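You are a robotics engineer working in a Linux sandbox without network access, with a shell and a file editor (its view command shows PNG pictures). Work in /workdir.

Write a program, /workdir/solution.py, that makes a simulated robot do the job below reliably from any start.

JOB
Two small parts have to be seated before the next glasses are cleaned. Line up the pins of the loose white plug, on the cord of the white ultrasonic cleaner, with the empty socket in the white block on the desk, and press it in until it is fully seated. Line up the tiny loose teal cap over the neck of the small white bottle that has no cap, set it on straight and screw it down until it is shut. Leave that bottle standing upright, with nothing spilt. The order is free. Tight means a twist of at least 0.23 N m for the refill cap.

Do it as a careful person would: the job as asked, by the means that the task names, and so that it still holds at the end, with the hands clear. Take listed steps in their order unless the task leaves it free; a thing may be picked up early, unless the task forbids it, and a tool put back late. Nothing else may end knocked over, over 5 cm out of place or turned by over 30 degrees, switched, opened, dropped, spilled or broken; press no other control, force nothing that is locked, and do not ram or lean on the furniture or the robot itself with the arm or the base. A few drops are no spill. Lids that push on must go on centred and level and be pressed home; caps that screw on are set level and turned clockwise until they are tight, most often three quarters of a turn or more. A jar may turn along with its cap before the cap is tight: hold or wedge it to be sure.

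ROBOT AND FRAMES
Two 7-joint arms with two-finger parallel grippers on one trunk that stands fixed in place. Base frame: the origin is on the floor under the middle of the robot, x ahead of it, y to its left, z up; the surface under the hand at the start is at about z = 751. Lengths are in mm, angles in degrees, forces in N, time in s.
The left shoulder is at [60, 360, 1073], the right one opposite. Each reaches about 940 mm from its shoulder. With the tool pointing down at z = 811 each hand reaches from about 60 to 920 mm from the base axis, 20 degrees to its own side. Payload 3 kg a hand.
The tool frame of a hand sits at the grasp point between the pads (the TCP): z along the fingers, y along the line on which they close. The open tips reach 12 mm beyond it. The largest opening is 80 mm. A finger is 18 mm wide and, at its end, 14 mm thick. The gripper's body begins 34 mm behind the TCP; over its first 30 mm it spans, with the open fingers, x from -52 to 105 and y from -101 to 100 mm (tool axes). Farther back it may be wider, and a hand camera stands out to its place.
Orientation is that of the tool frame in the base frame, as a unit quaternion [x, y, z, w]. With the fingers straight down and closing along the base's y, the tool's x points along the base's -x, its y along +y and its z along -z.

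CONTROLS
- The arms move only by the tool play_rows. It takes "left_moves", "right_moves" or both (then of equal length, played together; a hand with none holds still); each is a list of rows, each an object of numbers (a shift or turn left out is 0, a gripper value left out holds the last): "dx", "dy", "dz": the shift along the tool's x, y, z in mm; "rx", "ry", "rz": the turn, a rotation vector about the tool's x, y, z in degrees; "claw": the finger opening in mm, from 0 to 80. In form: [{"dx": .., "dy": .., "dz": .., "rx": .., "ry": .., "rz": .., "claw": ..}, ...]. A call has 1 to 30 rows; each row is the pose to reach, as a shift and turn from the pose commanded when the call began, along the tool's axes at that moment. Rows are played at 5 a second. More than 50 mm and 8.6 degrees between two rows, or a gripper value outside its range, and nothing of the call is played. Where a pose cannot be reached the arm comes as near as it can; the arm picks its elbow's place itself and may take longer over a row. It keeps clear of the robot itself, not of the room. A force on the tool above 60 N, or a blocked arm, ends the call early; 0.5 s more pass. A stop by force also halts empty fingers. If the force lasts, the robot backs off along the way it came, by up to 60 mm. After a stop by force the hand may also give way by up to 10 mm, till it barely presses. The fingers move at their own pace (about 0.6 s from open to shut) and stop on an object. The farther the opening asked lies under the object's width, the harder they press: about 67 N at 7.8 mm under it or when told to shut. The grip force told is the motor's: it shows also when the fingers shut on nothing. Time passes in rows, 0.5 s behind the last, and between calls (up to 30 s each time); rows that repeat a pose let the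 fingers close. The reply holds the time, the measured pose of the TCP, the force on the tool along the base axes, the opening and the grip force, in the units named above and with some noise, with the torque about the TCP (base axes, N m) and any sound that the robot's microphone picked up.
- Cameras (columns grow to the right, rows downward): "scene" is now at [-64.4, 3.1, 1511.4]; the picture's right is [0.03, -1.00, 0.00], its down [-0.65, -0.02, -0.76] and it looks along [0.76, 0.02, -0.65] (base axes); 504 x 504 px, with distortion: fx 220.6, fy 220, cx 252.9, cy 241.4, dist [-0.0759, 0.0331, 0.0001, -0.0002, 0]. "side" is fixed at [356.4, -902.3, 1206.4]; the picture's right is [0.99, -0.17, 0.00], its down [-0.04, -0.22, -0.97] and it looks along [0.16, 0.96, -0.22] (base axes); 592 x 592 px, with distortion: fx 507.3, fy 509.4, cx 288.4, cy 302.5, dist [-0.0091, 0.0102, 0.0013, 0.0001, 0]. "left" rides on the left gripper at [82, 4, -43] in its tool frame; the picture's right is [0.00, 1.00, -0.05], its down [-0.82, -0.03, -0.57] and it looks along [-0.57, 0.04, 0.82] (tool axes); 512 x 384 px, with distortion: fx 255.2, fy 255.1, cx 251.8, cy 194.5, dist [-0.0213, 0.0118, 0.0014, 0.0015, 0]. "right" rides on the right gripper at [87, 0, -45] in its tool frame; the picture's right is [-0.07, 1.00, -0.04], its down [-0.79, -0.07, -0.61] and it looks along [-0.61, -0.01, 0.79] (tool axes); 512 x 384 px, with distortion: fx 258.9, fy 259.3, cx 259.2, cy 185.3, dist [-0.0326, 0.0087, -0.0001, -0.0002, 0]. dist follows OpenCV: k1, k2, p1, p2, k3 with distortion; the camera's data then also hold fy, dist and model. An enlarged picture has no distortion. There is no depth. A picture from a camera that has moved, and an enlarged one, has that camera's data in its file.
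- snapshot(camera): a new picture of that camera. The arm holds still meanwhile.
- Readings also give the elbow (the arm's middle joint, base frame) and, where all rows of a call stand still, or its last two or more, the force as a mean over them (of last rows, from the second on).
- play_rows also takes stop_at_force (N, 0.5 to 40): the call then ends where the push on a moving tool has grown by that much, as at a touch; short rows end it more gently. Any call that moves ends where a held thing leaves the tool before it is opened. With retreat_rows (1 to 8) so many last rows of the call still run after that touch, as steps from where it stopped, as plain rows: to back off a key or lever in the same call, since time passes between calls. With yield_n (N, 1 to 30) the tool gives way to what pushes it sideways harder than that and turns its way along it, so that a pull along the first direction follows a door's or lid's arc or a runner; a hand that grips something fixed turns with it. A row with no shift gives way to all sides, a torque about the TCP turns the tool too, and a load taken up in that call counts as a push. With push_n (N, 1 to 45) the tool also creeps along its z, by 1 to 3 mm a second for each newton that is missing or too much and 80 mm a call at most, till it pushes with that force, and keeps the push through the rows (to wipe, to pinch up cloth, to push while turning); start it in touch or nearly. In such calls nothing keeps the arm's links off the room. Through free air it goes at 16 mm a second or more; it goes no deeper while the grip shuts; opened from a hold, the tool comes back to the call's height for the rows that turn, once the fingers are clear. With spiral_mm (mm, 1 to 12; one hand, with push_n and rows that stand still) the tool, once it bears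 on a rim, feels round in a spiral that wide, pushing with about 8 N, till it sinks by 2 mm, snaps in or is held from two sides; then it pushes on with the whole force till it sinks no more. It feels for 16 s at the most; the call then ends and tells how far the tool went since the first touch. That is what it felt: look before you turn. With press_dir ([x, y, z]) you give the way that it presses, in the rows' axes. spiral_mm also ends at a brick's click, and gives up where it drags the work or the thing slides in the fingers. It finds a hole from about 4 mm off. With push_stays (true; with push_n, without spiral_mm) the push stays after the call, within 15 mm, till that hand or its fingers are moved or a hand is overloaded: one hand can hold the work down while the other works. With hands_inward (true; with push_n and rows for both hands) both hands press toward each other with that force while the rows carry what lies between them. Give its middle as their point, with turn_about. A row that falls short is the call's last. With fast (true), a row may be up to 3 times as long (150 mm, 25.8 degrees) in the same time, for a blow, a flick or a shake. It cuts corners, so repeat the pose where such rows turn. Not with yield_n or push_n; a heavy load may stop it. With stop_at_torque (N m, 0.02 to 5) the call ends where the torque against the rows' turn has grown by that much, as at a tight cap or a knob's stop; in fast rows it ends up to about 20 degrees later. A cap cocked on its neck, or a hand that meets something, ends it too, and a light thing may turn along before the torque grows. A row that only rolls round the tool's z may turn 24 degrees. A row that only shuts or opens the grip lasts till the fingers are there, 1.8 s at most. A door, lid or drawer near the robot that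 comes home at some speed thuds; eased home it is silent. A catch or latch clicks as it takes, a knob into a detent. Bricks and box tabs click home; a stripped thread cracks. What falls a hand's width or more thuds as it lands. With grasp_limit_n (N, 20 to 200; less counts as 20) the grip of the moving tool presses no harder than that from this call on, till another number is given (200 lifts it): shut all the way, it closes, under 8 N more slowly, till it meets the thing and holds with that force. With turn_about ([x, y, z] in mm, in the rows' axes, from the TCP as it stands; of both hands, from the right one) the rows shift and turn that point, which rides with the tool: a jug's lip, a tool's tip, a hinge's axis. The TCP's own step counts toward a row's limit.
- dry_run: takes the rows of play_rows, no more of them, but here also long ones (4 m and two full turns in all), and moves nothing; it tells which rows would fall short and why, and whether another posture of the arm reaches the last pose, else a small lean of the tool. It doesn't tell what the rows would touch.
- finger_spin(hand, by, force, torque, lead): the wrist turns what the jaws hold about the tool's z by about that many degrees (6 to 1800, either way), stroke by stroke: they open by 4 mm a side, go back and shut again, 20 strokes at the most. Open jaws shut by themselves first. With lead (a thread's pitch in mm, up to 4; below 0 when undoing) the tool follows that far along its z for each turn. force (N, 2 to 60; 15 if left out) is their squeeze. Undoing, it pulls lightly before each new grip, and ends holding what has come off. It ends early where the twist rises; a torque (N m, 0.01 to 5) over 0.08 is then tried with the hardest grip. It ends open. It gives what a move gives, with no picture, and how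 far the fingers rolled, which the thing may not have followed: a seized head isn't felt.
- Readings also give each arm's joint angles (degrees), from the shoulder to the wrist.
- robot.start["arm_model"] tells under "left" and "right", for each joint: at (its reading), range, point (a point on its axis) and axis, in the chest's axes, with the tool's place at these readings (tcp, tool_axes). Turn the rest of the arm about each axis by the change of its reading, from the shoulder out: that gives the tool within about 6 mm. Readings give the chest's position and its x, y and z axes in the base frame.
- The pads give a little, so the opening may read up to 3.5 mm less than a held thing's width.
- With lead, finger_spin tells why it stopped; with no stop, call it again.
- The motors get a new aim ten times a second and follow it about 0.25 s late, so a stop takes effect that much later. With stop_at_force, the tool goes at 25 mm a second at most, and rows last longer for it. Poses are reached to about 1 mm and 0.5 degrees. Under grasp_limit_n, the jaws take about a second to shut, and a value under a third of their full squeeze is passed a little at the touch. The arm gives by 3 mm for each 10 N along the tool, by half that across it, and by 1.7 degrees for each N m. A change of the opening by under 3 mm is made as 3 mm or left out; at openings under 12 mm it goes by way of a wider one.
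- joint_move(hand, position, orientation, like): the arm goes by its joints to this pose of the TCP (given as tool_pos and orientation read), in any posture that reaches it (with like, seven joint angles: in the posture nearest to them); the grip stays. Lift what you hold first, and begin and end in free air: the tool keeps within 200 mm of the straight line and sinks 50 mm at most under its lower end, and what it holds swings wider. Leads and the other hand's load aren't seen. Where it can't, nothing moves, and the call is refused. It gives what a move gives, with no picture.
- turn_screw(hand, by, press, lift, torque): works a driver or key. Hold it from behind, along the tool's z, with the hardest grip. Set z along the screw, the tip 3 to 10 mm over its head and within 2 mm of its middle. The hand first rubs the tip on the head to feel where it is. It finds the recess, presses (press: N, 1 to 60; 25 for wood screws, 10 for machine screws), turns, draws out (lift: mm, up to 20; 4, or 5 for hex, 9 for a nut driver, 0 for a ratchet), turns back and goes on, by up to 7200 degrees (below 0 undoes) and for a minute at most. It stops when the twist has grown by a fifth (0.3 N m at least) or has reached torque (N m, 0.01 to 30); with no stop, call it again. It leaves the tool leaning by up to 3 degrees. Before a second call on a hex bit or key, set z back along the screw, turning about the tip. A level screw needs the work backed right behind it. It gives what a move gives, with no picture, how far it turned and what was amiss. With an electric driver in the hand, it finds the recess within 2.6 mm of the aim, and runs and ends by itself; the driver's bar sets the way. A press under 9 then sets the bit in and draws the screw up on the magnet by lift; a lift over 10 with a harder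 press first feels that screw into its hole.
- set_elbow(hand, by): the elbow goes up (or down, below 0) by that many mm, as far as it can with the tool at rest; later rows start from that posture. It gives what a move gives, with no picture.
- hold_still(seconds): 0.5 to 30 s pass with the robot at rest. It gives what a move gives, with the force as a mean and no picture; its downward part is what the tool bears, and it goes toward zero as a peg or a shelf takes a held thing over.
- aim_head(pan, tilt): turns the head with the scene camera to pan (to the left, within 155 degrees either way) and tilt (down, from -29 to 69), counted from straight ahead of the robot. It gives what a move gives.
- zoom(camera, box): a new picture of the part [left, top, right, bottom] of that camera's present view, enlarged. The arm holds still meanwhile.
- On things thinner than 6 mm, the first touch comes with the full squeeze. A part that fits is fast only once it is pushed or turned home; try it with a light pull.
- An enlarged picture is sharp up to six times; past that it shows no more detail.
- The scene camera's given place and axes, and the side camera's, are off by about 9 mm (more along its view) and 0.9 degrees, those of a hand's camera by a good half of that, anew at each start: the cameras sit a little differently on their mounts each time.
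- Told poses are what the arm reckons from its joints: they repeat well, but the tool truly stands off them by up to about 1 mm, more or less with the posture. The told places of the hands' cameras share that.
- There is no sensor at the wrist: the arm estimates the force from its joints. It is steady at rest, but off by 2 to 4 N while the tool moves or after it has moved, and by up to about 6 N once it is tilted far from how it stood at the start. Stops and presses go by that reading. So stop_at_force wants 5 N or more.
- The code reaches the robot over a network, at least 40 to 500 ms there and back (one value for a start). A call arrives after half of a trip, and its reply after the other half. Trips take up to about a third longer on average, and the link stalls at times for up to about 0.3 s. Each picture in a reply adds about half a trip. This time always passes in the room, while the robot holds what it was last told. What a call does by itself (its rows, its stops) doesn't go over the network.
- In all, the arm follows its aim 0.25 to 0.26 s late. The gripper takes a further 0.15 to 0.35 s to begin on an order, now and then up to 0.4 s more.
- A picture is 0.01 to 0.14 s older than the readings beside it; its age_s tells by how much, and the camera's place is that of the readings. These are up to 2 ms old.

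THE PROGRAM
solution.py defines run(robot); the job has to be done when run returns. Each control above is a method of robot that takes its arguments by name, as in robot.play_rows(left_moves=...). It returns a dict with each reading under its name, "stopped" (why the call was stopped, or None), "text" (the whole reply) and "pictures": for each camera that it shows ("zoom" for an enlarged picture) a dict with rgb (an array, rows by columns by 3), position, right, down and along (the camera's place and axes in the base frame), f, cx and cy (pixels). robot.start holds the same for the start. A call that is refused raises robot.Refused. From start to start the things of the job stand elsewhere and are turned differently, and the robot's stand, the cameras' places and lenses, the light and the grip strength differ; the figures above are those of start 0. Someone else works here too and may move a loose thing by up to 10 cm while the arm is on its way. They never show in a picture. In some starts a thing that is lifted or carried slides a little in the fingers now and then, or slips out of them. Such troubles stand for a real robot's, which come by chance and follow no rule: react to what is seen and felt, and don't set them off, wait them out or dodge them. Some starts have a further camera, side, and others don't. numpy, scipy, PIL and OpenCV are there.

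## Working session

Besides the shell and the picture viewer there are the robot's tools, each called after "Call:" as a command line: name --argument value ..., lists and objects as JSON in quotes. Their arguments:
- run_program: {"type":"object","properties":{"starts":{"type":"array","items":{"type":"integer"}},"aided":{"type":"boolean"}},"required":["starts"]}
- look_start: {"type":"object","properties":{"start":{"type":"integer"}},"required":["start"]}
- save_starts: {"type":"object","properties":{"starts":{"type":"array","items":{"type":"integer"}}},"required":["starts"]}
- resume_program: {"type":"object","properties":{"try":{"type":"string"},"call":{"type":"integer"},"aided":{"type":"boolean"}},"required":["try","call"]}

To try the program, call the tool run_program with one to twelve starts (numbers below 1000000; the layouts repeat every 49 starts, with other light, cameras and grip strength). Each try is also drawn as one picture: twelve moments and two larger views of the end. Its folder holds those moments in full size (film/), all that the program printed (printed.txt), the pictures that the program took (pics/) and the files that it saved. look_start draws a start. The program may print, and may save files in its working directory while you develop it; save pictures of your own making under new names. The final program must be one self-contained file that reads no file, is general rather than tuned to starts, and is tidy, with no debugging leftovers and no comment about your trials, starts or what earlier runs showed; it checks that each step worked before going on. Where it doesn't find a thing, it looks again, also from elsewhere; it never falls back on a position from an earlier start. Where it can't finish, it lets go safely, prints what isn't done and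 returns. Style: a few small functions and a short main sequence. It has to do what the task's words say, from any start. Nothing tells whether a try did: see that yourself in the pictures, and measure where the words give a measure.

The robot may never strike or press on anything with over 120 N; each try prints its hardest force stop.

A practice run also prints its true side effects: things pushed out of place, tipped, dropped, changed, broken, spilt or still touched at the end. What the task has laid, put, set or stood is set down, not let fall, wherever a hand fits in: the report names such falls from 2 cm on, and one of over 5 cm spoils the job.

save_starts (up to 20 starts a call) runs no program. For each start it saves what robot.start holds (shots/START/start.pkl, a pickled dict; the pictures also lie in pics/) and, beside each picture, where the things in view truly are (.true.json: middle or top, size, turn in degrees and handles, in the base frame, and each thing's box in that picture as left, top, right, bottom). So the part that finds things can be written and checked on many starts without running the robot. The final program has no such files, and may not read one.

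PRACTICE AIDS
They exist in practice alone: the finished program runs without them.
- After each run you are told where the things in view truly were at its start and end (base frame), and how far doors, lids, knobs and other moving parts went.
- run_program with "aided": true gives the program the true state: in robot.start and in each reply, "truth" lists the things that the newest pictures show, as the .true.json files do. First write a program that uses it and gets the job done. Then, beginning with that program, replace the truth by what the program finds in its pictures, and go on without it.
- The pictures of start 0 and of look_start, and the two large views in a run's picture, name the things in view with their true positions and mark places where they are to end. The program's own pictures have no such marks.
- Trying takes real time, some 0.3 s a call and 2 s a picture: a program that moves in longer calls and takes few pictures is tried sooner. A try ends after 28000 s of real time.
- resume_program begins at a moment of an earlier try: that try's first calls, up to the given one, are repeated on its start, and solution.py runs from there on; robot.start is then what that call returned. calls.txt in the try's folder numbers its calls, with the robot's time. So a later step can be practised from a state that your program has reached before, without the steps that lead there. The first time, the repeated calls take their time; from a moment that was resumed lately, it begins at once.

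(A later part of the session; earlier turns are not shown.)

```bash
cd /workdir && cat src/d_view.py src/e_fit.py src/f_find.py
```

```text
# ---------------------------------------------------------------- pictures

class View:
    """A picture with its camera."""

    def __init__(self, picture, correction=np.eye(4)):
        self.rgb = cv2.GaussianBlur(np.asarray(picture["rgb"], np.float32), (0, 0), 1)
        axes = np.array([picture[name] for name in ("right", "down", "along")]).T
        self.pose = pose(picture["position"], turn_of(axes)) @ correction
        self.focal, self.middle = picture["f"], np.array([picture["cx"], picture["cy"]])
        self.size = np.array(self.rgb.shape[1::-1])
        self.tones = 3 * self.rgb - 2 * self.rgb.mean(2, keepdims=True)

    def project(self, points):
        local = apply(inverse(self.pose), points)
        return self.middle + self.scale(points)[..., None] * local[..., :2]

    def rays(self, pixels):
        return unit(np.insert(pixels - self.middle, 2, self.focal, -1)) @ self.pose[:3, :3].T

    def on_level(self, pixels, height):
        eye, rays = self.pose[:3, 3], self.rays(pixels)
        return eye + rays * (height - eye[2]) / rays[..., 2:]

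    def scale(self, point):
        """Pixels to the mm at that point."""
        return self.focal / np.maximum(apply(inverse(self.pose), point)[..., 2], 20)

    def disc(self, height, width):
        """A filter kernel of that width in mm, for things at that height in the middle of the picture."""
        size = int(width * self.scale(self.on_level(self.size / 2, height))) | 1
        return cv2.getStructuringElement(cv2.MORPH_ELLIPSE, (size, size))


def circle(radius, height=0.0):
    angles = np.linspace(0, 2 * np.pi, 48, endpoint=False)
    return np.c_[radius * np.cos(angles), radius * np.sin(angles), np.full(48, height)]


def sample(image, pixels):
    return cv2.remap(image, pixels.astype(np.float32), None, cv2.INTER_LINEAR, borderMode=cv2.BORDER_REPLICATE)


def find_holes(view, height):
    """Pixels of the socket's left and right hole: a pair of black dots on a wide, light ground."""
    grey = view.rgb.mean(2)
    ground = cv2.morphologyEx(grey, cv2.MORPH_CLOSE, view.disc(height, 10))
    dark = 0.65 - grey / (ground + 1)
    labels, count = ndimage.label(dark > 0)
    dots = np.reshape(ndimage.center_of_mass(dark, labels, range(1, count + 1)), (-1, 2))[:, ::-1]
    places = view.on_level(dots, height)
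    best, found = 0.45, None
    for pair in np.argwhere(length(places[:, None] - places - (0, 19, 0)) < 6):
        around = places[pair].mean(0) + np.r_[circle(3), circle(19)][:, ::-1]
        light = sample(grey, view.project(around[None]))
        contrast = (light.min() - sample(grey, dots[None, pair]).max()) / (light.max() + 10)
        if contrast > best:
            best, found = contrast, dots[pair]
    return found


def calibrate(sights, desk):
    """From sights of the holes (camera, view, pixels): the desk frame and how each camera really sits."""
    spreads = {"scene": [5, 5, 11, 0.6, 0.6, 0.6], "left": [3, 3, 7, 0.3, 0.3, 0.3], "right": [3, 3, 7, 0.3, 0.3, 0.3]}

    def unpack(x):
        errors = x[4:].reshape(3, 6) * list(spreads.values())
        return desk @ pose(x[:3], x[3] * UP), dict(zip(spreads, pose(errors[:, :3], errors[:, 3:])))

    def misses(x):
        frame, corrections = unpack(x)
        holes, found = apply(frame, [(0, 9.5, 80), (0, -9.5, 80)]), [x[4:]]
        for camera, view, pixels in sights:
            local = apply(inverse(view.pose @ corrections[camera]), holes)
            a, b = (pixels - view.middle) * local[:, 2:] / view.focal - local[:, :2]
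            found += [(a + b) / 0.8, (a - b) * view.scale(holes[0]) / 0.15]
        return np.concatenate(found)

    calibrate.n = len(sights)  # DEBUG
    return unpack(least_squares(misses, np.zeros(22), loss="soft_l1", f_scale=2).x)


# ---------------------------------------------------------------- shapes and their outlines

def turned(*profile):
    """Points of a body of revolution, from pairs of radius and height."""
    return np.concatenate([circle(*ring) for ring in profile])


def rounded_box(size, radius):
    ball = unit(np.array(list(itertools.product((-1, -0.4, -0.01, 0.01, 0.4, 1), repeat=3))))
    return np.sign(ball) * (np.array(size) / 2 - radius) + radius * ball


# A shape is a list of convex parts. The origin is under the cap and the bottle, and in the plug's middle.
CAP = [turned((12.2, 0), (12.2, 14), (11.4, 15.2))]
BOTTLE = [turned((19.5, 0), (22.1, 2.6), (22.1, 75.5), (19, 84.3), (9.7, 91)), turned((9.7, 90), (9.7, 104))]
PLUG = [rounded_box((35, 39, 23), 4), apply(pose(2 * UP, (90, 0, 0)), turned((5.2, 18.5), (5.2, 34))),
        *(turned((2.3, -11), (2.3, -29), (1.1, -31)) + (x, 0, 0) for x in (-9.5, 9.5))]


def outline(shape, place, view):
    """Points on the shape's silhouette, their pixels, and the outward directions there in the picture."""
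    points, normals, hulls = [], [], []
    for part in shape:
        part = apply(place, part)
        ring = cv2.convexHull(view.project(part).astype(np.float32), returnPoints=False)[:, 0]
        corners = part[np.r_[ring, ring[0]]]
        pixels = view.project(corners)
        sides = np.diff(pixels, axis=0)
        outward = unit(sides[:, ::-1] * (1, -1))
        run = np.r_[0, length(sides).cumsum()]
        stops = np.arange(0, run[-1], view.scale(place[:3, 3]))
        points.append(np.array([np.interp(stops, run, values) for values in corners.T]).T)
        normals.append(outward[np.searchsorted(run, stops, "right") - 1])
        hulls.append((outward, (outward * pixels[1:]).sum(1)))
    points, normals = np.concatenate(points), np.concatenate(normals)
    pixels = view.project(points)
    shown = ((pixels > 5) & (pixels < view.size - 5)).all(1)
    for outward, levels in hulls:
        shown &= (pixels @ outward.T - levels).max(1) > -0.1
    return points[shown], pixels[shown], normals[shown]


def edges(shape, place, view, reach):
    """For each outline point: how a change of pose moves it, the way to the nearby edge, its blur and its strength."""
    points, pixels, normals = outline(shape, place, view)
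    if not len(points):
        return np.zeros((0, 9))
    ways, scale = np.linspace(-reach, reach, 31), view.scale(points)[:, None]
    line = pixels[:, None] + (ways * scale)[..., None] * normals[:, None]
    ahead, behind = (sample(view.tones, line + side * normals[:, None]) for side in (1.5, -1.5))
    change = length(ahead - behind) / (length(ahead + behind).mean(1, keepdims=True) + 100)
    odds = (change * np.exp(-(ways / reach) ** 2) + 1e-4) ** 4
    odds /= odds.sum(1, keepdims=True)
    way = odds @ ways
    rays = view.rays(pixels) @ view.pose[:3, :3]
    across = np.c_[normals, -(normals * rays[:, :2]).sum(1) / rays[:, 2]] @ view.pose[:3, :3].T @ place[:3, :3]
    swing = np.radians(np.cross(apply(inverse(place), points), across))
    return np.c_[across, swing, way, odds @ ways ** 2 - way ** 2, np.tanh(change.max(1) / 0.04) ** 2]


def fit(shape, place, views, freedom, reaches=(8, 6, 4, 3, 2, 1.5, 1, 1, 0.7)):
    """Move the shape till its outline lies on edges. Gives the share of it that does, and the pose.

    freedom tells how far it may shift along and turn about each of its axes in one round.
    """
    for reach in reaches:
        found = np.concatenate([edges(shape, place, view, reach) for view in views])
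        J, (way, blur, strength) = found[:, :6] * freedom, found[:, 6:].T
        weighted = J.T * strength / (blur + way ** 2 + (reach / 3) ** 2) / 5
        step = np.linalg.solve(weighted @ J + np.eye(6), weighted @ way) * freedom
        place = place @ pose(step[:3], step[3:])
    return Fit((strength * (abs(way) < reach / 2)).sum() / (len(way) + 1), place)


def best_fit(fits):
    return max(fits, key=lambda found: found.share)


def standouts(view, feet, colour, radius, height):
    """The three of these feet on which a cylinder of that size best stands out by its colour."""
    signal = np.log(view.rgb + 25) @ np.float32(colour)
    away = unit((feet - view.pose[:3, 3]) * (1, 1, 0))[:, None]
    axis, across = feet[:, None] + np.outer(np.linspace(0, height, 8), UP), np.cross(away, UP)

    def contrast(points, outward):
        inside, outside = (sample(signal, view.project(points + r * outward)) for r in (radius - 5, radius + 5))
        return np.tanh((inside - outside) / 0.15)

    sides = np.minimum(contrast(axis, across), contrast(axis, -across))
    votes = np.c_[sides, contrast(axis[:, :1], -away), contrast(axis[:, -1:], away)].sum(1)
    for _ in range(3):
        best = feet[votes.argmax()]
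        votes[length(feet - best) < 50] = -np.inf
        yield best


# ---------------------------------------------------------------- finding things

def survey(cell):
    """Find the socket, and with it the desk frame and the true seats of the cameras."""
    for arm in cell.arms:
        arm.move(arm.rest)
    height = 751 + 80
    for pan, y in ((0, -170), (-20, -400), (10, 100)):
        cell.turn_head(pan, 45)
        view = cell.view((870, y, height), 260)
        holes = find_holes(view, height)
        if holes is not None:
            break
    else:
        raise Failed("the socket was not found")
    sights = [("scene", view, holes)]
    cell.room.desk = pose(view.on_level(holes, height).mean(0) - 80 * UP)
    cell.room.boxes["unknown"] = [(-620, -80, 0), (-220, 600, 110)]
    for arm in (cell.right, cell.left):
        for side, slope, distance, roll in ((180, 35, 400, 180), (180, 22, 250, 180), (205, 35, 260, 260),
                                            (155, 35, 260, 100), (180, 45, 230, 20)):
            target = cell.room.at(0, 0, 80)
            if arm.aim(target, side, slope, distance, (roll, roll - 30, roll + 30)):
                view = arm.view(target, 70)
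                holes = find_holes(view, target[2])
                if holes is not None:
                    sights.append((arm.side, view, holes))
                    cell.room.desk, corrections = calibrate(sights, cell.room.desk)
        arm.park()
        if sum(sight[0] == arm.side for sight in sights) < 2:
            raise Failed("the socket could not be seen from near by")
    cell.corrections = corrections
    cell.turn_head(0, 45)


def spots(cell, low, high, *looks):
    """Where a thing may stand in a part of the desk, with the camera that shows it: the head's, then a hand's."""
    feet = apply(cell.room.desk, np.mgrid[low[0]:high[0]:4, low[1]:high[1]:4, :1].reshape(3, -1).T)
    cell.park()
    for camera, side in ((cell, None), (cell.right, 250), (cell.right, 130)):
        if side is None or camera.aim(feet.mean(0), side, 60, 480):
            for foot in standouts(camera.view(feet.mean(0), (high[1] - low[1]) / 2), feet, *looks):
                yield camera, foot


def measure(camera, shape, foot, rise=4):
    """The fit of an upright thing that stands near that point; rise is how far its height may be off."""
    height = shape[-1][:, 2].max()
    view = camera.view(foot + height / 2 * UP, 35 + height / 2.5)
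    place = fit(shape, pose(foot), [view], (8, 8, 0, 0, 0, 0), (18, 14, 10, 7, 5)).place
    return fit(shape, place, [view], (4, 4, rise, 0, 0, 0), (4, 3, 2, 1.5, 1.5, 1.2, 1.2, 1.2))


def find_bottle(cell):
    """The foot of the bottle that stands in front of the cleaner, and whether the cap is on it."""
    for name in ("unknown", "bottle"):
        cell.room.boxes.pop(name, None)
    for camera, foot in spots(cell, (-630, -100), (-210, 610), WHITE, 22, 76):
        share, place = measure(camera, BOTTLE, foot, rise=0)
        if share > 0.65:
            foot = place[:3, 3]
            cell.room.note_bottle(foot)
            view = camera.view(foot + 90 * UP, 60)
            top, body = np.log(sample(view.rgb, view.project(foot + np.outer((104, 50), UP))[None])[0] + 25) @ TEAL
            return foot, top - body > 0.15
    raise Failed("no standing bottle was found")


def fit_cap(views, middle):
    """The pose of the loose cap, whichever way up it lies. Its open end shows a rim around a hollow."""
    guesses = [pose(middle, spin * UP) @ pose(turn=(tip, 0, 0)) for spin, tip in ((0, 0), (0, 90), (60, 90), (120, 90))]
    share, cap = best_fit(fit(CAP, guess @ pose(-7.6 * UP), views, (5, 5, 5, 10, 10, 0), (14, 10, 7, 5, 4, 3, 2, 1.5, 1.5, 1.5))
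                          for guess in guesses)
    ends = (cap, cap @ pose(15.2 * UP, (180, 0, 0)))
    view, k = min(itertools.product(views, (0, 1)), key=lambda pair: unit(pair[0].pose[:3, 3] - middle) @ ends[pair[1]][:3, 2])
    rings = sample(view.rgb[..., 1], view.project(apply(ends[k], [circle(radius) for radius in (7, 9.5, 10.5, 11.5)])))
    fit_cap.hollow = np.median(rings[0] / rings.max(0))  # DEBUG
    return Fit(share, ends[k] if np.median(rings[0] / rings.max(0)) < 0.87 else ends[1 - k])


def find_cap(cell):
    arm = cell.right
    for _, foot in spots(cell, (-630, -200), (-100, 610), TEAL, 12, 15):
        place = foot + 9 * UP
        views = [arm.view(place, 40) for side in (235, 180, 125) if arm.aim(place, side, 45, 260)]
        if len(views) > 1:
            share, cap = fit_cap(views, place)
            if share > 0.7:
                return cap
    raise Failed("the cap was not found")


def confirm(arm, shape, foot, slack):
    """The exact foot of a thing, by a look from the hand just before it is touched."""
    share, place = measure(arm, shape, foot)
    if share < 0.6 or length(place[:3, 3] - foot) > slack:
        raise Failed("a thing is no longer where it was seen")
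    return place[:3, 3]


def whiteness(view):
    """A picture in which the plug and its cord stand out from the mat, its print and the desk."""
    return np.log(view.rgb + 0.4 * view.rgb.mean()) @ np.float32((0.55, 1, -0.55))


def cord_votes(view, height, hidden):
    """For each pixel, from -1 to 1, how much it looks like a part of the cord or may hide one."""
    vote = np.tanh(cv2.morphologyEx(whiteness(view), cv2.MORPH_TOPHAT, view.disc(height, 16)) / 0.12 - 0.8)
    for part in hidden:
        cv2.fillConvexPoly(vote, cv2.convexHull(np.int32(view.project(part))), 0.5)
    vote[[0, -1]] = vote[:, [0, -1]] = 0
    return vote


def trace_cord(room, views, plug=None):
    """The cord's course from the plug, or else from the cleaner, by a beam search in steps of 10 mm."""
    outlet = room.at(*CORD_OUTLET)
    if plug is None:
        cords, hidden = RNG.normal(outlet, (10, 10, 2), (800, 1, 3)) + [(-3, 9, 0), (0, 0, 0)], []
    else:
        cords, hidden = apply(plug, [[(0, -24, 2), (0, -34, 2)]]), [apply(plug, PLUG[0] * 1.1)]
    votes, scores = [cord_votes(view, room.desk[2, 3] + 50, hidden) for view in views], np.zeros(len(cords))
    for rest in range(CORD_LENGTH, 0, -10):
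        parents = RNG.integers(len(cords), size=30000)
        last = unit(cords[parents, -1] - cords[parents, -2])
        ahead = unit(RNG.normal(last, 0.35))
        points = cords[parents, -1:] + ahead[:, None] * [[3.3], [6.7], [10]]
        tips, height = points[:, -1], points[:, -1, 2] - room.desk[2, 3]
        scores = scores[parents] - 3 * length(ahead - last) ** 2 - 7 * length(ahead - last) ** 6
        scores -= np.maximum(-height, height / 300) + 4 * room.at_block(tips)
        if hidden:
            scores -= np.maximum(0, length(tips - outlet) - rest - 50) + np.maximum(0, 19 - length(tips - plug[:3, 3]))
        for vote, view in zip(votes, views):
            pixels = view.project(cords)
            fresh = (length(pixels[:, :-3] - pixels[:, -1:]) > 7 * view.scale(cords[:, -1:])).all(1)
            scores += np.minimum(sample(vote, view.project(points)).min(1), fresh[parents]) * 4 / len(views)
        order = np.argsort(-scores)
        keep = order[np.sort(np.unique(tips[order] // 4 @ (1, 1e3, 1e6), return_index=True)[1])[:800]]
        cords, scores = np.concatenate([cords[parents[keep]], tips[keep, None]], 1), scores[keep]
    trace_cord.score = scores[0]  # DEBUG
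    return ndimage.gaussian_filter1d(ndimage.zoom(cords[0], (3, 1), order=1), 2, axis=0, mode="nearest")


def spot_plug(room, views):
    """About where the plug is: the white lump to which the cord leads from the cleaner."""
    end = trace_cord(room, views)[-4]
    places = RNG.normal((*end[:2], room.desk[2, 3] + 25), (40, 40, 5), (9000, 3))
    votes = -(length(places - end) / 130) ** 2 - room.at_block(places)
    for view in views:
        rings = (view.project(places[:, None] + circle(radius) @ view.pose[:3, :3].T) for radius in (9, 36))
        inside, around = (np.sort(sample(whiteness(view), ring)) for ring in rings)
        votes += np.tanh((inside[:, 16] - around[:, 32]) / 0.2) / len(views)
    return places[votes.argmax()]


def fit_plug(room, views, middle):
    """The pose of the plug that lies near that point, whichever way round."""
    def rated(guess):
        share, place = fit(PLUG, guess, views, (5, 5, 5, 10, 10, 10), (6, 5, 4, 3, 2, 1.5, 1.2))
        lowest = apply(place, np.concatenate(PLUG))[:, 2].min() - room.desk[2, 3] - 1
        return Fit(share + place[2, 2] / 50 - max(0, abs(lowest) - 4) / 60, place)

    if len(views) < 2:
        raise Failed("the plug could not be seen from two sides")
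    guesses = pose(RNG.normal(middle, 4, (50, 3)), RNG.normal(0, 90, (50, 3)))
    best = best_fit(fit(PLUG[:1], guess, views, (5, 5, 5, 12, 12, 12), (16, 12, 10, 8, 6, 5, 4, 3, 3)) for guess in guesses)
    flips = pose(turn=Rotation.create_group("O").as_rotvec(degrees=True))
    for changes in (flips, pose(RNG.normal(0, 2, (16, 3)), RNG.normal(0, 12, (16, 3))), flips):
        best = best_fit(rated(guess) for guess in (best.place, *best.place @ changes))
    fit_plug.last = best  # DEBUG
    if best.share < 0.7:
        raise Failed("the plug was not found")
    return best.place


def find_plug(cell):
    """The pose of the loose plug, and the course of its cord from there."""
    arm, room = cell.right, cell.room
    cell.park()
    middle, swing = room.at(-130, 150, 40), RNG.normal(0, 30 * cell.variety)
    near, wide = [], [cell.view(middle, 240)]
    wide += [arm.view(middle, 220) for side in (135, 240) if arm.aim(middle, side + swing, 40, 430)]
    place = spot_plug(room, wide)
    for side, slope in ((250, 45), (190, 75), (185, 40), (125, 50)):
        if arm.aim(place, side + swing, slope, 300):
            near.append(arm.view(place, 70))
            wide.append(arm.view((2 * place + room.at(*CORD_OUTLET)) / 3, 200))
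    closer = spot_plug(room, wide)
    plug = fit_plug(room, near, closer if length(closer - place) < 70 else place)
    return plug, trace_cord(room, wide, plug)
```

```bash
cd /workdir && cat src/g_cap.py src/j_main.py; for f in dev/hd.py dev/a.py dev/off.py dev/par.sh dev/mk.sh dev/mkr.sh dev/t14.py dev/t9.py dev/t3.py dev/aid.py dev/res.sh dev/tidy.sh dev/ed.py; do echo "=== $f"; cat $f; done
```

```text
# ---------------------------------------------------------------- the cap

def hook(arm, held, mouth, heading, turn):
    """Catch the neck with one side of the cap's rim, level the cap and lower it; tells whether it sank on."""
    def at(out, depth, tilt):
        rim = pose(mouth, heading * UP) @ pose((10.3 + out, 0, -depth), (0, tilt, 0))
        return rim @ pose((-10.3, 0, 0), (turn - heading) * UP) @ inverse(held)

    def sunk():
        return mouth[2] - (arm.tool @ held)[2, 3]

    arm.settle(at(2.8, -6, 18))
    path = ((2.8, -2, 18), (2.8, 2, 18), (2.8, 2, 18), (0, 2, 18), (-1.5, 2, 18), (-2.2, 2.3, 12), (-2.8, 2.6, 6),
            (-3.3, 3, 0), (-3.3, 3, 0))
    before = arm.read("wrist_force")[2]
    arm.play([inverse(arm.tool) @ at(*step) for step in path])
    if arm.read("wrist_force")[2] - before < 6:
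        arm.move(at(-2, 13, 0), 2, stop_at_force=7)
    if 1.3 < sunk() < 6:
        arm.move(at(-2, 13, 0), 2, stop_at_force=10)
    return sunk() > 4


def seat_cap(arm, held, bottle, heading):
    """Set the held cap on the neck, each new try at a slightly different turn. A bottle that comes up with it is capped."""
    home = bottle
    arm.carry([tool_pose(bottle + 150 * UP, heading)])
    for turn in (0, 10, -10, 5, -5, 15, 2, 12, -8, 7, -3, -13):
        bottle = confirm(arm, BOTTLE, bottle, 25)
        cap = arm.tool @ held
        cap = fit(CAP, cap, [arm.view(cap[:3, 3], 30)], (0.1, 0.3, 3, 0, 0.5, 0), (6, 4, 3, 2, 1.5, 1)).place
        held = inverse(arm.tool) @ cap
        towards_home = heading if (bottle - home) @ arm.tool[:3, 0] > -6 else heading + 180
        if hook(arm, held, bottle + 104 * UP, towards_home, turn):
            return
        arm.carry([tool_pose(bottle + 150 * UP, heading)])
        if measure(arm, BOTTLE, bottle + 34 * UP, rise=0.3).share > 0.7:
            return arm.put_down([tool_pose(bottle + 105 * UP, heading)])
    raise Failed("the cap did not go on the neck")


def set_cap(plan, cap, bottle):
    """Pick the upright cap up and set it on the bottle."""
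    _, arm, route, _ = begin([plan])
    heading = heading_of(route[0])
    arm.grip(50)
    arm.approach(tool_pose(confirm(arm, CAP, cap, 25) + 60 * UP, heading))
    grasp = tool_pose(confirm(arm, CAP, cap, 25) + 16 * UP, heading)
    arm.approach(grasp)
    try:
        arm.take(24.4)
        arm.carry([shifted(grasp, 125 * UP)])
        seat_cap(arm, inverse(tool_pose(16 * UP, heading)), bottle, heading)
    except Failed:
        if arm.holds():
            arm.put_down([shifted(arm.tool, 25 * UP), shifted(grasp, 125 * UP), grasp])
        raise
    finally:
        arm.withdraw(50, 110)


def rearrange_cap(cell, cap, bottle):
    """Move the cap to an open spot and, unless it is upright, tip it about a quarter turn towards that."""
    middle, axis = apply(cap, 7.6 * UP), cap[:3, 2]
    middle[2] = max(apply(cap, CAP[0])[:, 2].min(), cell.room.desk[2, 3]) + 17.5
    headings = range(0, 360, 20) if abs(axis[2]) > 0.7 else [bearing(axis)]
    moves = [(h + a, lean, lean) for h in headings for a in (0, 180) for lean in (0, 30, 45)]
    if axis[2] < 0.7:
        moves += [move for h in headings for low in (-28, -23, -18) for move in ((h, low, 48), (h + 180, 48, low))]
    places = [cell.room.at(-400, y, 17.5) for y in range(-80, 300, 40)]
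    place = min((p for p in places if length(p - bottle) > 190), key=lambda p: length(p - middle))
    routes, merits = [], []
    for (heading, first, last), swing in itertools.product(moves, (0, 70, -70, 140, -140)):
        pick, put = tool_pose(middle, heading, first), tool_pose(place, heading + swing, last)
        routes.append([shifted(T, z * UP) for T, z in ((pick, 110), (pick, 0), (pick, 20), (put, 20), (put, 0))])
        merits.append(abs(last - first) / 10 - abs(swing) / 200)
    _, arm, route, _ = begin([arm.choose(routes, 50, merits, margin=12) for arm in cell.arms])
    arm.grip(50)
    try:
        arm.approach(route[1])
        arm.take(24.4)
        arm.put_down(route[2:])
    finally:
        arm.grip(50)
        arm.move(shifted(arm.tool, 110 * UP), 20)


def put_cap_on(cell, bottle):
    """Bring the cap to where it can be taken from above, if need be, and set it on the bottle."""
    for _ in range(6):
        cap = find_cap(cell)
        cell.park()
        foot = cap[:3, 3]
        stops = ((foot, 130, 0), (foot, 16, 0), (foot, 130, 0), (bottle, 150, 0), (bottle, 122, 18), (bottle, 122, -18))
        routes = [[tool_pose(p + z * UP, heading, lean) for p, z, lean in stops] for heading in range(0, 360, 20)]
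        plan = cap[2, 2] > 0.9 and best_plan(arm.choose(routes, 50, margin=20, least=6) for arm in cell.arms)
        if plan:
            return set_cap(plan, foot, bottle)
        rearrange_cap(cell, cap, bottle)
    raise Failed("the cap could not be turned upright")


def plan_screwing(cell, bottle):
    """Plans for one hand to hold the bottle from the side and the other to turn the cap from across it."""
    holds = []
    for arm, heading in itertools.product(cell.arms, range(0, 360, 15)):
        grips = [tool_pose(bottle + z * UP, heading, lean) @ pose((0, 0, -3)) for lean, z in ((84, 62), (78, 57), (70, 50))]
        plan = arm.choose([[g @ pose((50, 0, -80)), g @ pose((10, 0, -55)), g] for g in grips], 70, margin=15, skip=["bottle"])
        holds += [plan] if plan else []
    options = list(itertools.product((50, 62), (245, 225, 205, 185, 165), (60, 30)))
    pairs = []
    for hold in sorted(holds, key=lambda plan: -plan.worth):
        routes = []
        for lean, across, stroke in options:
            turn = [tool_pose(bottle + 108 * UP, heading_of(hold.route[0]) + across - a, lean) for a in (0, stroke)]
            routes.append([turn[0] @ pose((0, 0, -60)), *turn])
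        beside = hold.postures[-1]
        turn = hold.arm.other.choose(routes, 40, [o[2] / 50 for o in options], 20, skip=["bottle"], beside=beside)
        pairs += [(hold, turn)] if turn else []
        if len(pairs) == 8:
            break
    if not pairs:
        raise Failed("there is no room for both hands at the bottle")
    return max(pairs, key=lambda pair: pair[0].worth + pair[1].worth)


def stroke(arm, turns, squeeze, enough):
    """Turn the cap by each of the turns till the twist is enough, and let go. Gives the twist that it bore."""
    def twist():
        return -arm.other.read("ft_torque")[2]

    arm.grip(0, squeeze)
    down, start = -arm.tool[2, :3], twist()
    for turn in turns:
        steps = [pose(turn=down * a) for a in np.linspace(0, turn, int(turn / 7) + 2)[1:]]
        arm.play(steps, **(dict(push_n=6, press_dir=down.tolist()) if turn > 5 else {}))
        if twist() - start > enough:
            break
    loaded = twist()
    arm.grip(40)
    return min(loaded - start, loaded - twist())


def screw_cap(cell, seen):
    """Hold the bottle and turn the cap down till it has borne the twist twice."""
    hold, turn = plan_screwing(cell, seen)
    holder, arm = hold.arm, turn.arm
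    sweep = length(turn_of(inverse(turn.route[1]) @ turn.route[2]))
    with contextlib.ExitStack() as afterwards:
        holder.grip(70)
        holder.travel(hold.postures[0])
        holder.move(shifted(hold.route[1], confirm(holder, BOTTLE, seen, 25) - seen), 15)
        afterwards.callback(holder.move, hold.route[0], 15)
        bottle = confirm(holder, BOTTLE, seen, 25)
        holder.approach(shifted(hold.route[2], bottle - seen))
        afterwards.callback(holder.withdraw, 70, 50)
        holder.take(43, 45)
        arm.grip(40)
        arm.travel(turn.postures[0])
        afterwards.callback(arm.park)
        grasp = shifted(turn.route[1], confirm(arm, CAP, bottle + 96 * UP, 9) - seen - 95 * UP)
        arm.approach(grasp)
        afterwards.callback(arm.withdraw, 40, 60)
        for _ in range(int(900 / sweep)):
            if stroke(arm, [sweep], 22, 1) > 0.1:
                arm.settle(grasp)
                if all(stroke(arm, [1] * 10, 45, 0.4) > 0.3 for _ in range(2)):
                    return
            grasp = shifted(grasp, -sweep / 180 * UP)
            arm.settle(grasp)
    raise Failed("the cap did not become tight")


def shut_bottle(cell):
    bottle, capped = find_bottle(cell)
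    if not capped:
        put_cap_on(cell, bottle)
        bottle, capped = find_bottle(cell)
    if not capped:
        raise Failed("the cap is not on the bottle")
    screw_cap(cell, bottle)
    if not find_bottle(cell)[1]:
        raise Failed("the cap came off again")


# ---------------------------------------------------------------- the job

def persist(step, cell, tries):
    """Try the step till it works; tells whether it did. A picture that makes no sense counts as a failed try."""
    for count in range(tries):
        cell.variety = min(0.15 * count, 0.6)
        try:
            step(cell)
            return True
        except (Failed, ValueError, cv2.error) as trouble:
            print(f"{step.__name__}, try {count + 1}: {trouble}")
            log('TROUBLE', step.__name__, trouble, '' if isinstance(trouble, Failed) else traceback.format_exc()); dump()  # DEBUG
    return False


def run(robot):
    cell = Cell(robot)
    ready = persist(survey, cell, 3)
    if not (ready and persist(plug_in, cell, 12)):
        print("Not done: the plug is not seated in the socket.")
    if not (ready and persist(shut_bottle, cell, 10)):
        print("Not done: the cap is not screwed tight on the bottle.")
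    persist(Cell.park, cell, 3)
=== dev/hd.py
import sys
ARGS=sys.argv[1:]
__name__='x'
exec(open('/workdir/dev/a.py').read())
for st in ARGS:
    cell,plug,cord=state(st); DBG=[]; t=time.time()
    r=plan_handing(cell,plug,cord); P=inverse(cell.room.desk)@plug
    print(st,P[:2,3].round(),'nose %.0f roll %.0f'%(bearing(P[:3,1]),np.degrees(np.arctan2(-plug[2,0],plug[2,2]))),'n%d'%len(list(reaches(cell, sleeve_grasps(plug), plug, cord))),r and '%.1f %s take %.1f'%(r[0].worth,_pd(r[0],0,plug,cord),r[1].worth),'%.0fs'%(time.time()-t),DBG if os.environ.get('V') else '',flush=True)
=== dev/a.py
# a.py K | RUN:idx ... offline planner
exec(open('/workdir/dev/ds.py').read())
src=open('/workdir/dev/aid.py').read(); exec(src[src.index('def _pd'):src.index("trace('plan_plugging'")])
ks=sys.argv[1:] or sorted((f[17:-4] for f in glob.glob('/workdir/dev/cord[0-9]*.pkl')),key=int)
def desc(p,cord,plug):
    if not p: return 'NONE'
    a=p.arm; g,h=a.clearance(p.postures,44); i=int(np.minimum(g,h).argmin())
    return '%.1f %s %s [%d %s]'%(p.worth,a.side[0],_pd(p,0,plug,cord),i,why(a,p.postures[i],44,1))
def state(k):
    if ':' in k:
        r,i=k.split(':'); D=load(r); e=[e for e in D['cord'] if 'plug' in e][int(i)]; cell,T=fake(int(r.split('start')[1])%49)
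        cell.room.desk=D['desk']; cell.room.boxes['bottle']=e['boxes']['bottle']; return cell,e['plug'],e['r']
    cell,T=fake(int(k)); room=cell.room; room.note_bottle(np.array(T['refill bottle']['centre']))
    P,c=pickle.load(open(f'/workdir/dev/cord{k}.pkl','rb')); return cell,room.desk@P,apply(room.desk,c)
if __name__=='__main__':
  for k in ks:
    cell,plug,cord=state(k); room=cell.room
    t=time.time(); p=plan_plugging(cell,plug,cord); t1=time.time()-t
    out='%s roll %.0f D %s %.0fs'%(k,np.degrees(np.arctan2(-plug[2,0],plug[2,2])),desc(p,cord,plug),t1)
    if (not p or p.worth<0) and os.environ.get('S'):
        if os.environ['S']=='1': t=time.time(); p=plan_shifting(cell,plug,cord); out+=' | S %s %s %.0fs'%(desc(p,cord,plug),p and apply(inverse(room.desk),p.route[-2][:3,3]).round(),time.time()-t)
        if is_hooked(plug,cord): t=time.time(); out+=' | U %s %.0fs'%(desc(plan_stretching(cell,plug,cord),cord,plug),time.time()-t)
    print(out,flush=True)
=== dev/off.py
import sys,glob,pickle,os,time
sys.path.insert(0,'/workdir/dev')
from truth import things
exec(''.join(open(f).read() for f in sorted(glob.glob('/workdir/src/[a-y]_*.py'))))
np.set_printoptions(precision=2,suppress=True,linewidth=220)
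class Fake:
    def __init__(s,k): s.start=pickle.load(open(f'/workdir/shots/{k}/start.pkl','rb'))
def fake(k):
    cell=Cell(Fake(k)); T=things(k); S=T['socket']
    cell.room.desk=pose(S['centre'],(0,0,S['yaw']+90))@pose((-11,0,-80))
    for a in (cell.left,cell.right):
        Q,ok=a.kin.solve(a.read('joint angles')[None],a.rest[None]); setq(a,Q[0])
    return cell,T
def setq(a,q):
    T=a.kin.chain(np.array(q,float)[None])[0,6]@a.kin.tool; s=a.cell.state
    s[a.side+'_joint angles']=q; s[a.side+'_tool_pos']=T[:3,3]; s[a.side+'_orientation']=Rotation.from_matrix(T[:3,:3]).as_quat()
def why(a,q,claw,n=3):
    c,r=a.kin.spheres(q[None],claw); c=c[:,:-3]; r=r[:-3]; L=apply(inverse(a.cell.room.desk),c[0]); o=[]
    g=L[:,2]-r; o.append((g.min().round(),'floor',int(g.argmin())))
    for name,(lo,hi) in a.cell.room.boxes.items():
        g=length(L-np.clip(L,lo,hi))-r; o.append((g.min().round(),name,int(g.argmin())))
    return ' '.join('%s#%d:%d'%(b,c,a) for a,b,c in sorted(o)[:n])
RAISED=(0,13,17,20,22,27,28,32,33,37,43,44,47)
def guess_plug(k,T):
    t=T['ultrasonic cleaner plug']; tilt=t['tilt']*(-1 if k in RAISED else 1)
    return pose(t['centre'],t['yaw']*UP)@pose(turn=(tilt,0,0))@pose(9.5*UP)
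=== dev/par.sh
#!/bin/bash
export OMP_NUM_THREADS=1 OPENBLAS_NUM_THREADS=1; cd /workdir; s=$1; shift; n=$(( ($#+1)/2 ))
python $s "${@:1:$n}" > /tmp/o1 2>&1 & [ $# -gt 1 ] && python $s "${@:$((n+1))}" > /tmp/o2 2>&1; wait; cat /tmp/o1; [ $# -gt 1 ] && cat /tmp/o2
=== dev/mk.sh
#!/bin/bash
# mk.sh test-file [src parts...]
cd /workdir; t=$1; cat src/[a-y]_*.py dev/aid.py $t > solution.py
=== dev/mkr.sh
#!/bin/bash
# mkr.sh test-file run-folder [index of the plug state]
cd /workdir; dev/mk.sh $1
python - $2 ${3:-0} >> solution.py <<'PY'
import sys,pickle
D=pickle.load(open(f'/workdir/runs/{sys.argv[1]}/data.pkl','rb'))
print('DESK=',D['desk'].tolist()); print('CORR=',{k:v.tolist() for k,v in D['corr'].items()})
if 'cord' in D:
    e=D['cord'][int(sys.argv[2])]; print('BOTTLE0=',[[float(x) for x in p] for p in e['boxes']['bottle']])
    if 'plug' in e: print('PLUG0=np.array(',e['plug'].tolist(),')'); print('CORD0=np.array(',e['r'].round(1).tolist(),')')
PY
=== dev/t14.py
def run(robot):
    cell=resumed(robot,DESK,CORR); cell.room.boxes['bottle']=BOTTLE0
    def go():
        p=plan_plugging(cell,PLUG0,CORD0)
        with watch(cell,p): attempt(insert_plug,p,PLUG0)
        press_plug(cell); cell.park()
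    attempt(go); finish(cell)
=== dev/t9.py
_run=run
def run(robot):
    attempt(_run,robot); cell=CELL[0]
    if cell.room.desk is not None: cell.view(cell.room.at(-400,200,40),380)
    T=tr()
    if T: log('NOTE CAP',np.subtract(T['refill cap']['centre'],T['refill bottle']['centre']),'PLUG',np.subtract(T[PN[0]]['centre'],T['socket']['centre']))
    finish(cell)
=== dev/t3.py
def run(robot):
    cell=Cell(robot)
    attempt(lambda: persist(survey,cell,2) and persist(plug_in,cell,6))
    attempt(cell.park); finish(cell)
=== dev/aid.py
import pickle, time, traceback
np.set_printoptions(precision=2,suppress=True,linewidth=220)
LOG=open('log.txt','w'); CALLS=open('long.txt','w'); DATA={}; CELL=[]; DEPTH=[0]
def log(*a):
    print(*a,file=LOG,flush=True); print(*a,file=CALLS,flush=True)
def tr(cell=None): return {k:v[-1] for k,v in DATA.get('truth',{}).items()}
def brief(x):
    if isinstance(x,Fit): return 'Fit(%.2f %s)'%(x.share,brief(x.place))
    if isinstance(x,Plan): return 'Plan(%.2f %s %s %s)'%(x.worth,x.arm.side,x.postures[0].round(),brief(x.route[-1]))
    if isinstance(x,np.ndarray) and x.shape==(4,4): return '%s z%s h%.0f'%(x[:3,3].round(1),x[:3,2].round(2),heading_of(x))
    if isinstance(x,np.ndarray) and x.size>12: return 'arr%s'%(x.shape,)
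    if isinstance(x,tuple): return ' | '.join(map(brief,x))
    if isinstance(x,float): return '%.2f'%x
    return str(x)
def show(arm,tag,names=()):
    o=arm.cell.state;T=tr();h=arm.side
    log(tag,o['time'],o[h+'_tool_pos'],'F',o[h+'_wrist_force'],'gap',o[h+'_finger_gap'],*[(T[n]['centre'],T[n]['yaw'],T[n]['tilt']) for n in names if n in T])
def pack(v): return dict(rgb=cv2.imencode('.png',v.raw)[1],position=v.pose[:3,3],right=v.pose[:3,0],down=v.pose[:3,1],along=v.pose[:3,2],f=v.focal,cx=v.middle[0],cy=v.middle[1])
def dump(): pickle.dump(DATA,open('data.pkl','wb'))
class Spy:
    def __init__(s,r): s.r=r; s.start=r.start; s.Refused=r.Refused; s.note(r.start); s.n=0
    def note(s,o):
        for t in o.get('truth',[]):
            if t['name']=='refill cap' and t['centre'][1]>380 and t['centre'][2]>800: continue
            DATA.setdefault('truth',{}).setdefault(t['name'],[]).append(t)
        return o
    def __getattr__(s,n):
        def call(**k):
            s.n+=1
            try: o=s.note(getattr(s.r,n)(**k))
            except s.Refused as e:
                log('REFUSED',s.n,n,e,np.round(k.get('like',0)),np.round(k.get('position',0)),'from',CELL and 'hand' in k and CELL[0].state[k['hand']+'_joint angles']); raise
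            h=k.get('hand') or ('left' if 'left_moves' in k else 'right' if 'right_moves' in k else None)
            if h:
                extra=[l[:200] for l in o['text'].split('\n') if not l.startswith(('left_','right_','chest','head','time','right joints','left joints','stops so far'))]
                line=('   #%d'%s.n,n[:5],h[0],o['time'],o[h+'_tool_pos'],'F',o[h+'_wrist_force'],'Tz',o['left_ft_torque'][2],o['right_ft_torque'][2],'gap',o[h+'_finger_gap'],o[h+'_grasp_force'],np.round(o[h+'_joint angles']),{a:b for a,b in k.items() if a in('push_n','stop_at_force','spiral_mm')} or '',extra or '')
                (log if (extra and n=='play_rows' and 'stop_at_force' not in k) or (o['stopped'] and n!='play_rows') else lambda *a:print(*a,file=CALLS,flush=True))(*line)
            else: print('   #%d'%s.n,n,k.get('camera',''),file=CALLS)
            return o
        return call
_vi=View.__init__
def _v(s,p,*a): _vi(s,p,*a); s.raw=np.asarray(p['rgb'],np.uint8)
View.__init__=_v
_ci=Cell.__init__
def _c(s,r): _ci(s,Spy(r)); CELL[:]=[s]
Cell.__init__=_c
def trace(name,note=None,owner=None):
    f=getattr(owner,name) if owner else globals().get(name)
    if f is None: return
    def g(*a,**k):
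        t=time.process_time()
        try: r=f(*a,**k)
        except Failed as e: log('#%d'%CELL[0].robot.n,name,'FAILED',e); raise
        log('#%d'%CELL[0].robot.n,name,brief(r) if r is not None else '',(note(r,*a,**k) or '') if note else '','(%.0fs)'%(time.process_time()-t) if time.process_time()-t>5 else ''); return r
    g.__name__=name
    setattr(owner,name,g) if owner else globals().__setitem__(name,g)
def store(tag,**k): DATA.setdefault(tag,[]).append(k)
def _sv(r,cell):
    DATA['desk']=cell.room.desk; DATA['corr']=cell.corrections
    return 'socket %s yaw %.1f '%(cell.room.at(11,0,80).round(1),turn_of(cell.room.desk)[2]-90)+' '.join(str(np.r_[c[:3,3],turn_of(c)].round(1)) for c in cell.corrections.values())+' n=%d'%calibrate.n
trace('survey',_sv)
trace('measure',lambda r,c,s,f,**k:('cap' if s is CAP else 'bottle')+' '+getattr(c,'side','scene'))
trace('fit_plug',lambda r,room,v,c:store('fit_plug',views=[pack(x) for x in v],middle=c,r=tuple(fit_plug.last)) or 'share %.2f n%d sc %.0f'%(fit_plug.last.share,len(v),getattr(trace_cord,'score',0)))
trace('spot_plug',lambda r,room,v:store('cord' if len(v)>3 else 'cord0',views=[pack(x) for x in v],place=r,boxes=dict(room.boxes),score=trace_cord.score))
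trace('find_plug',lambda r,cell:DATA['cord'][-1].update(plug=r[0],r=r[1]))
trace('hook',lambda r,arm,held,mouth,h,t:'held %s turn %d depth %.1f'%(brief(held),t,(arm.tool@held)[2,3]-mouth[2]))
trace('stroke',lambda r,arm,*a:'%s gap %s F %s'%(arm.tool[:3,3].round(1),a[1],arm.other.read('wrist_force')))
for n in ('set_cap','plan_screwing','screw_cap'): trace(n)
def attempt(f,*a):
    try: f(*a); return True
    except Failed as e: log('failed',e)
    except Exception: log(traceback.format_exc())
    finally: dump()
trace('fit_cap',lambda r,v,m:store('fit_cap',views=[pack(x) for x in v],middle=m,r=tuple(r),truth=tr().get('refill cap')) or 'hollow %.2f'%fit_cap.hollow)
def _pd(p,cell,plug,cord,*a):
    if not p: return 'NONE'
    G=p.route[2]; sw=np.diff(np.unwrap([heading_of(T) for T in p.route],period=360)).sum()
    w=38; PLAY=14; up=len(p.route)>8 and (p.route[-1]@inverse(G)@plug)[2,1]<0; g=inverse(plug)@G
    return '{%s%s l%.0f r%.0f h%.1f a%.0f w%.0f}'%('SLV' if w<20 else 'side' if abs(G[:3,1]@plug[:3,0])>.7 else 'END','^'*int(up)+'H'*int(p.route[5][2,3]>950),np.degrees(np.arccos(-G[2,2])),np.degrees(np.arctan2(-g[0,2],-g[2,2])),hindrance(p.arm,G,cord,w+PLAY),(inverse(G)@p.route[1])[1,3],sw)
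trace('plan_plugging',_pd); trace('plan_shifting',_pd); trace('plan_stretching',_pd)
for n in ('rearrange_cap','plan_dragging','shift_plug','drag_plug','insert_plug','press_plug','socket_is_empty','find_bottle'): trace(n)
PN=['ultrasonic cleaner plug']
def resumed(robot,desk,corr):
    class R:
        start=dict(robot.start); Refused=robot.Refused
        def __getattr__(s,n): return getattr(robot,n)
    R.start['pictures']={}
    for c in ('scene','left','right'):
        o=robot.snapshot(camera=c); p=dict(R.start['pictures'],**o['pictures']); R.start.update(o); R.start['pictures']=p
    cell=Cell(R()); DATA['desk']=cell.room.desk=np.array(desk); DATA['corr']={k:np.array(v) for k,v in corr.items()}; cell.corrections={k:np.array(v) for k,v in corr.items()}
    return cell
def finish(cell):
    if cell.room.desk is not None: cell.view(cell.room.at(-200,180,40),380)
    U=DATA.get('truth',{}).get('ultrasonic cleaner')
    if U: log('CLEANER moved',np.subtract(U[-1]['centre'],U[0]['centre']))
    log('END',cell.state['time']); dump()
    cell.do('aim_head',pan=120,tilt=0)
@contextlib.contextmanager
def watch(cell,plan,side=112,slope=25):
    """debug: the left camera watches every move of the right arm"""
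    L=cell.left; rest=L.rest; mv=Arm.move
    def m(s,*a,**k):
        r=mv(s,*a,**k)
        if s is cell.right and length((s.tool-DATA.get('wl',0))[:3,3])>21:
            DATA['wl']=s.tool
            v=L.view((s.tool[:3,3]*3+cell.room.at(*CORD_OUTLET))/4,150); store('watch',view=pack(v),n=cell.robot.n); U=DATA['truth']['ultrasonic cleaner']
            log('   watch',cell.robot.n,apply(inverse(cell.room.desk),s.tool[:3,3]).round(),np.subtract(U[-1]['centre'],U[0]['centre']))
        return r
    if plan.arm is cell.right and L.aim(cell.room.at(-130,100,60),side,slope,560): L.rest=L.tool; Arm.move=m
    try: yield
    finally: Arm.move=mv; L.rest=rest
=== dev/res.sh
#!/bin/bash
cd /workdir/runs; for d in $1*; do echo "== $d $(grep -c shift_plug $d/log.txt)sh $(grep -c drag_plug $d/log.txt)dr $(grep -c ' hook ' $d/log.txt)hk $(grep -E '^(NOTE|CLEANER|END)' $d/log.txt | tr -s ' ' | tr '\n' ' ') leant:$(grep -o 'leant on something, up to [0-9]*' $d/long.txt | awk '{print $NF}' | sort -n | tail -1) thud:$(grep -c thud $d/long.txt)"; grep -E "TROUBLE|Traceback|Error" $d/log.txt | cut -c1-150; done
=== dev/tidy.sh
#!/bin/bash
cd /workdir; cat src/[a-y]_*.py | grep -v '# DEBUG' > solution.py; python -m pyflakes solution.py 2>/dev/null; wc -l solution.py
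=== dev/ed.py
import re
def sub(f,a,b):
    f='/workdir/src/'+f if '/' not in f else f
    s=open(f).read(); assert s.count(a)==1,(f,a,s.count(a)); open(f,'w').write(s.replace(a,b))
def func(f,name,new):
    f='/workdir/src/'+f if '/' not in f else f
    s=open(f).read(); i=s.index('def %s('%name); m=re.compile(r'\n\n\n(?=\S)|\n*\Z').search(s,i); open(f,'w').write(s[:i]+new.strip('\n')+s[m.start():])

def drop(f,name):
    f='/workdir/src/'+f; s=open(f).read(); i=s.index('def %s('%name); m=re.compile(r'\n\n\n(?=\S)').search(s,i); open(f,'w').write(s[:i]+s[m.end():])
```

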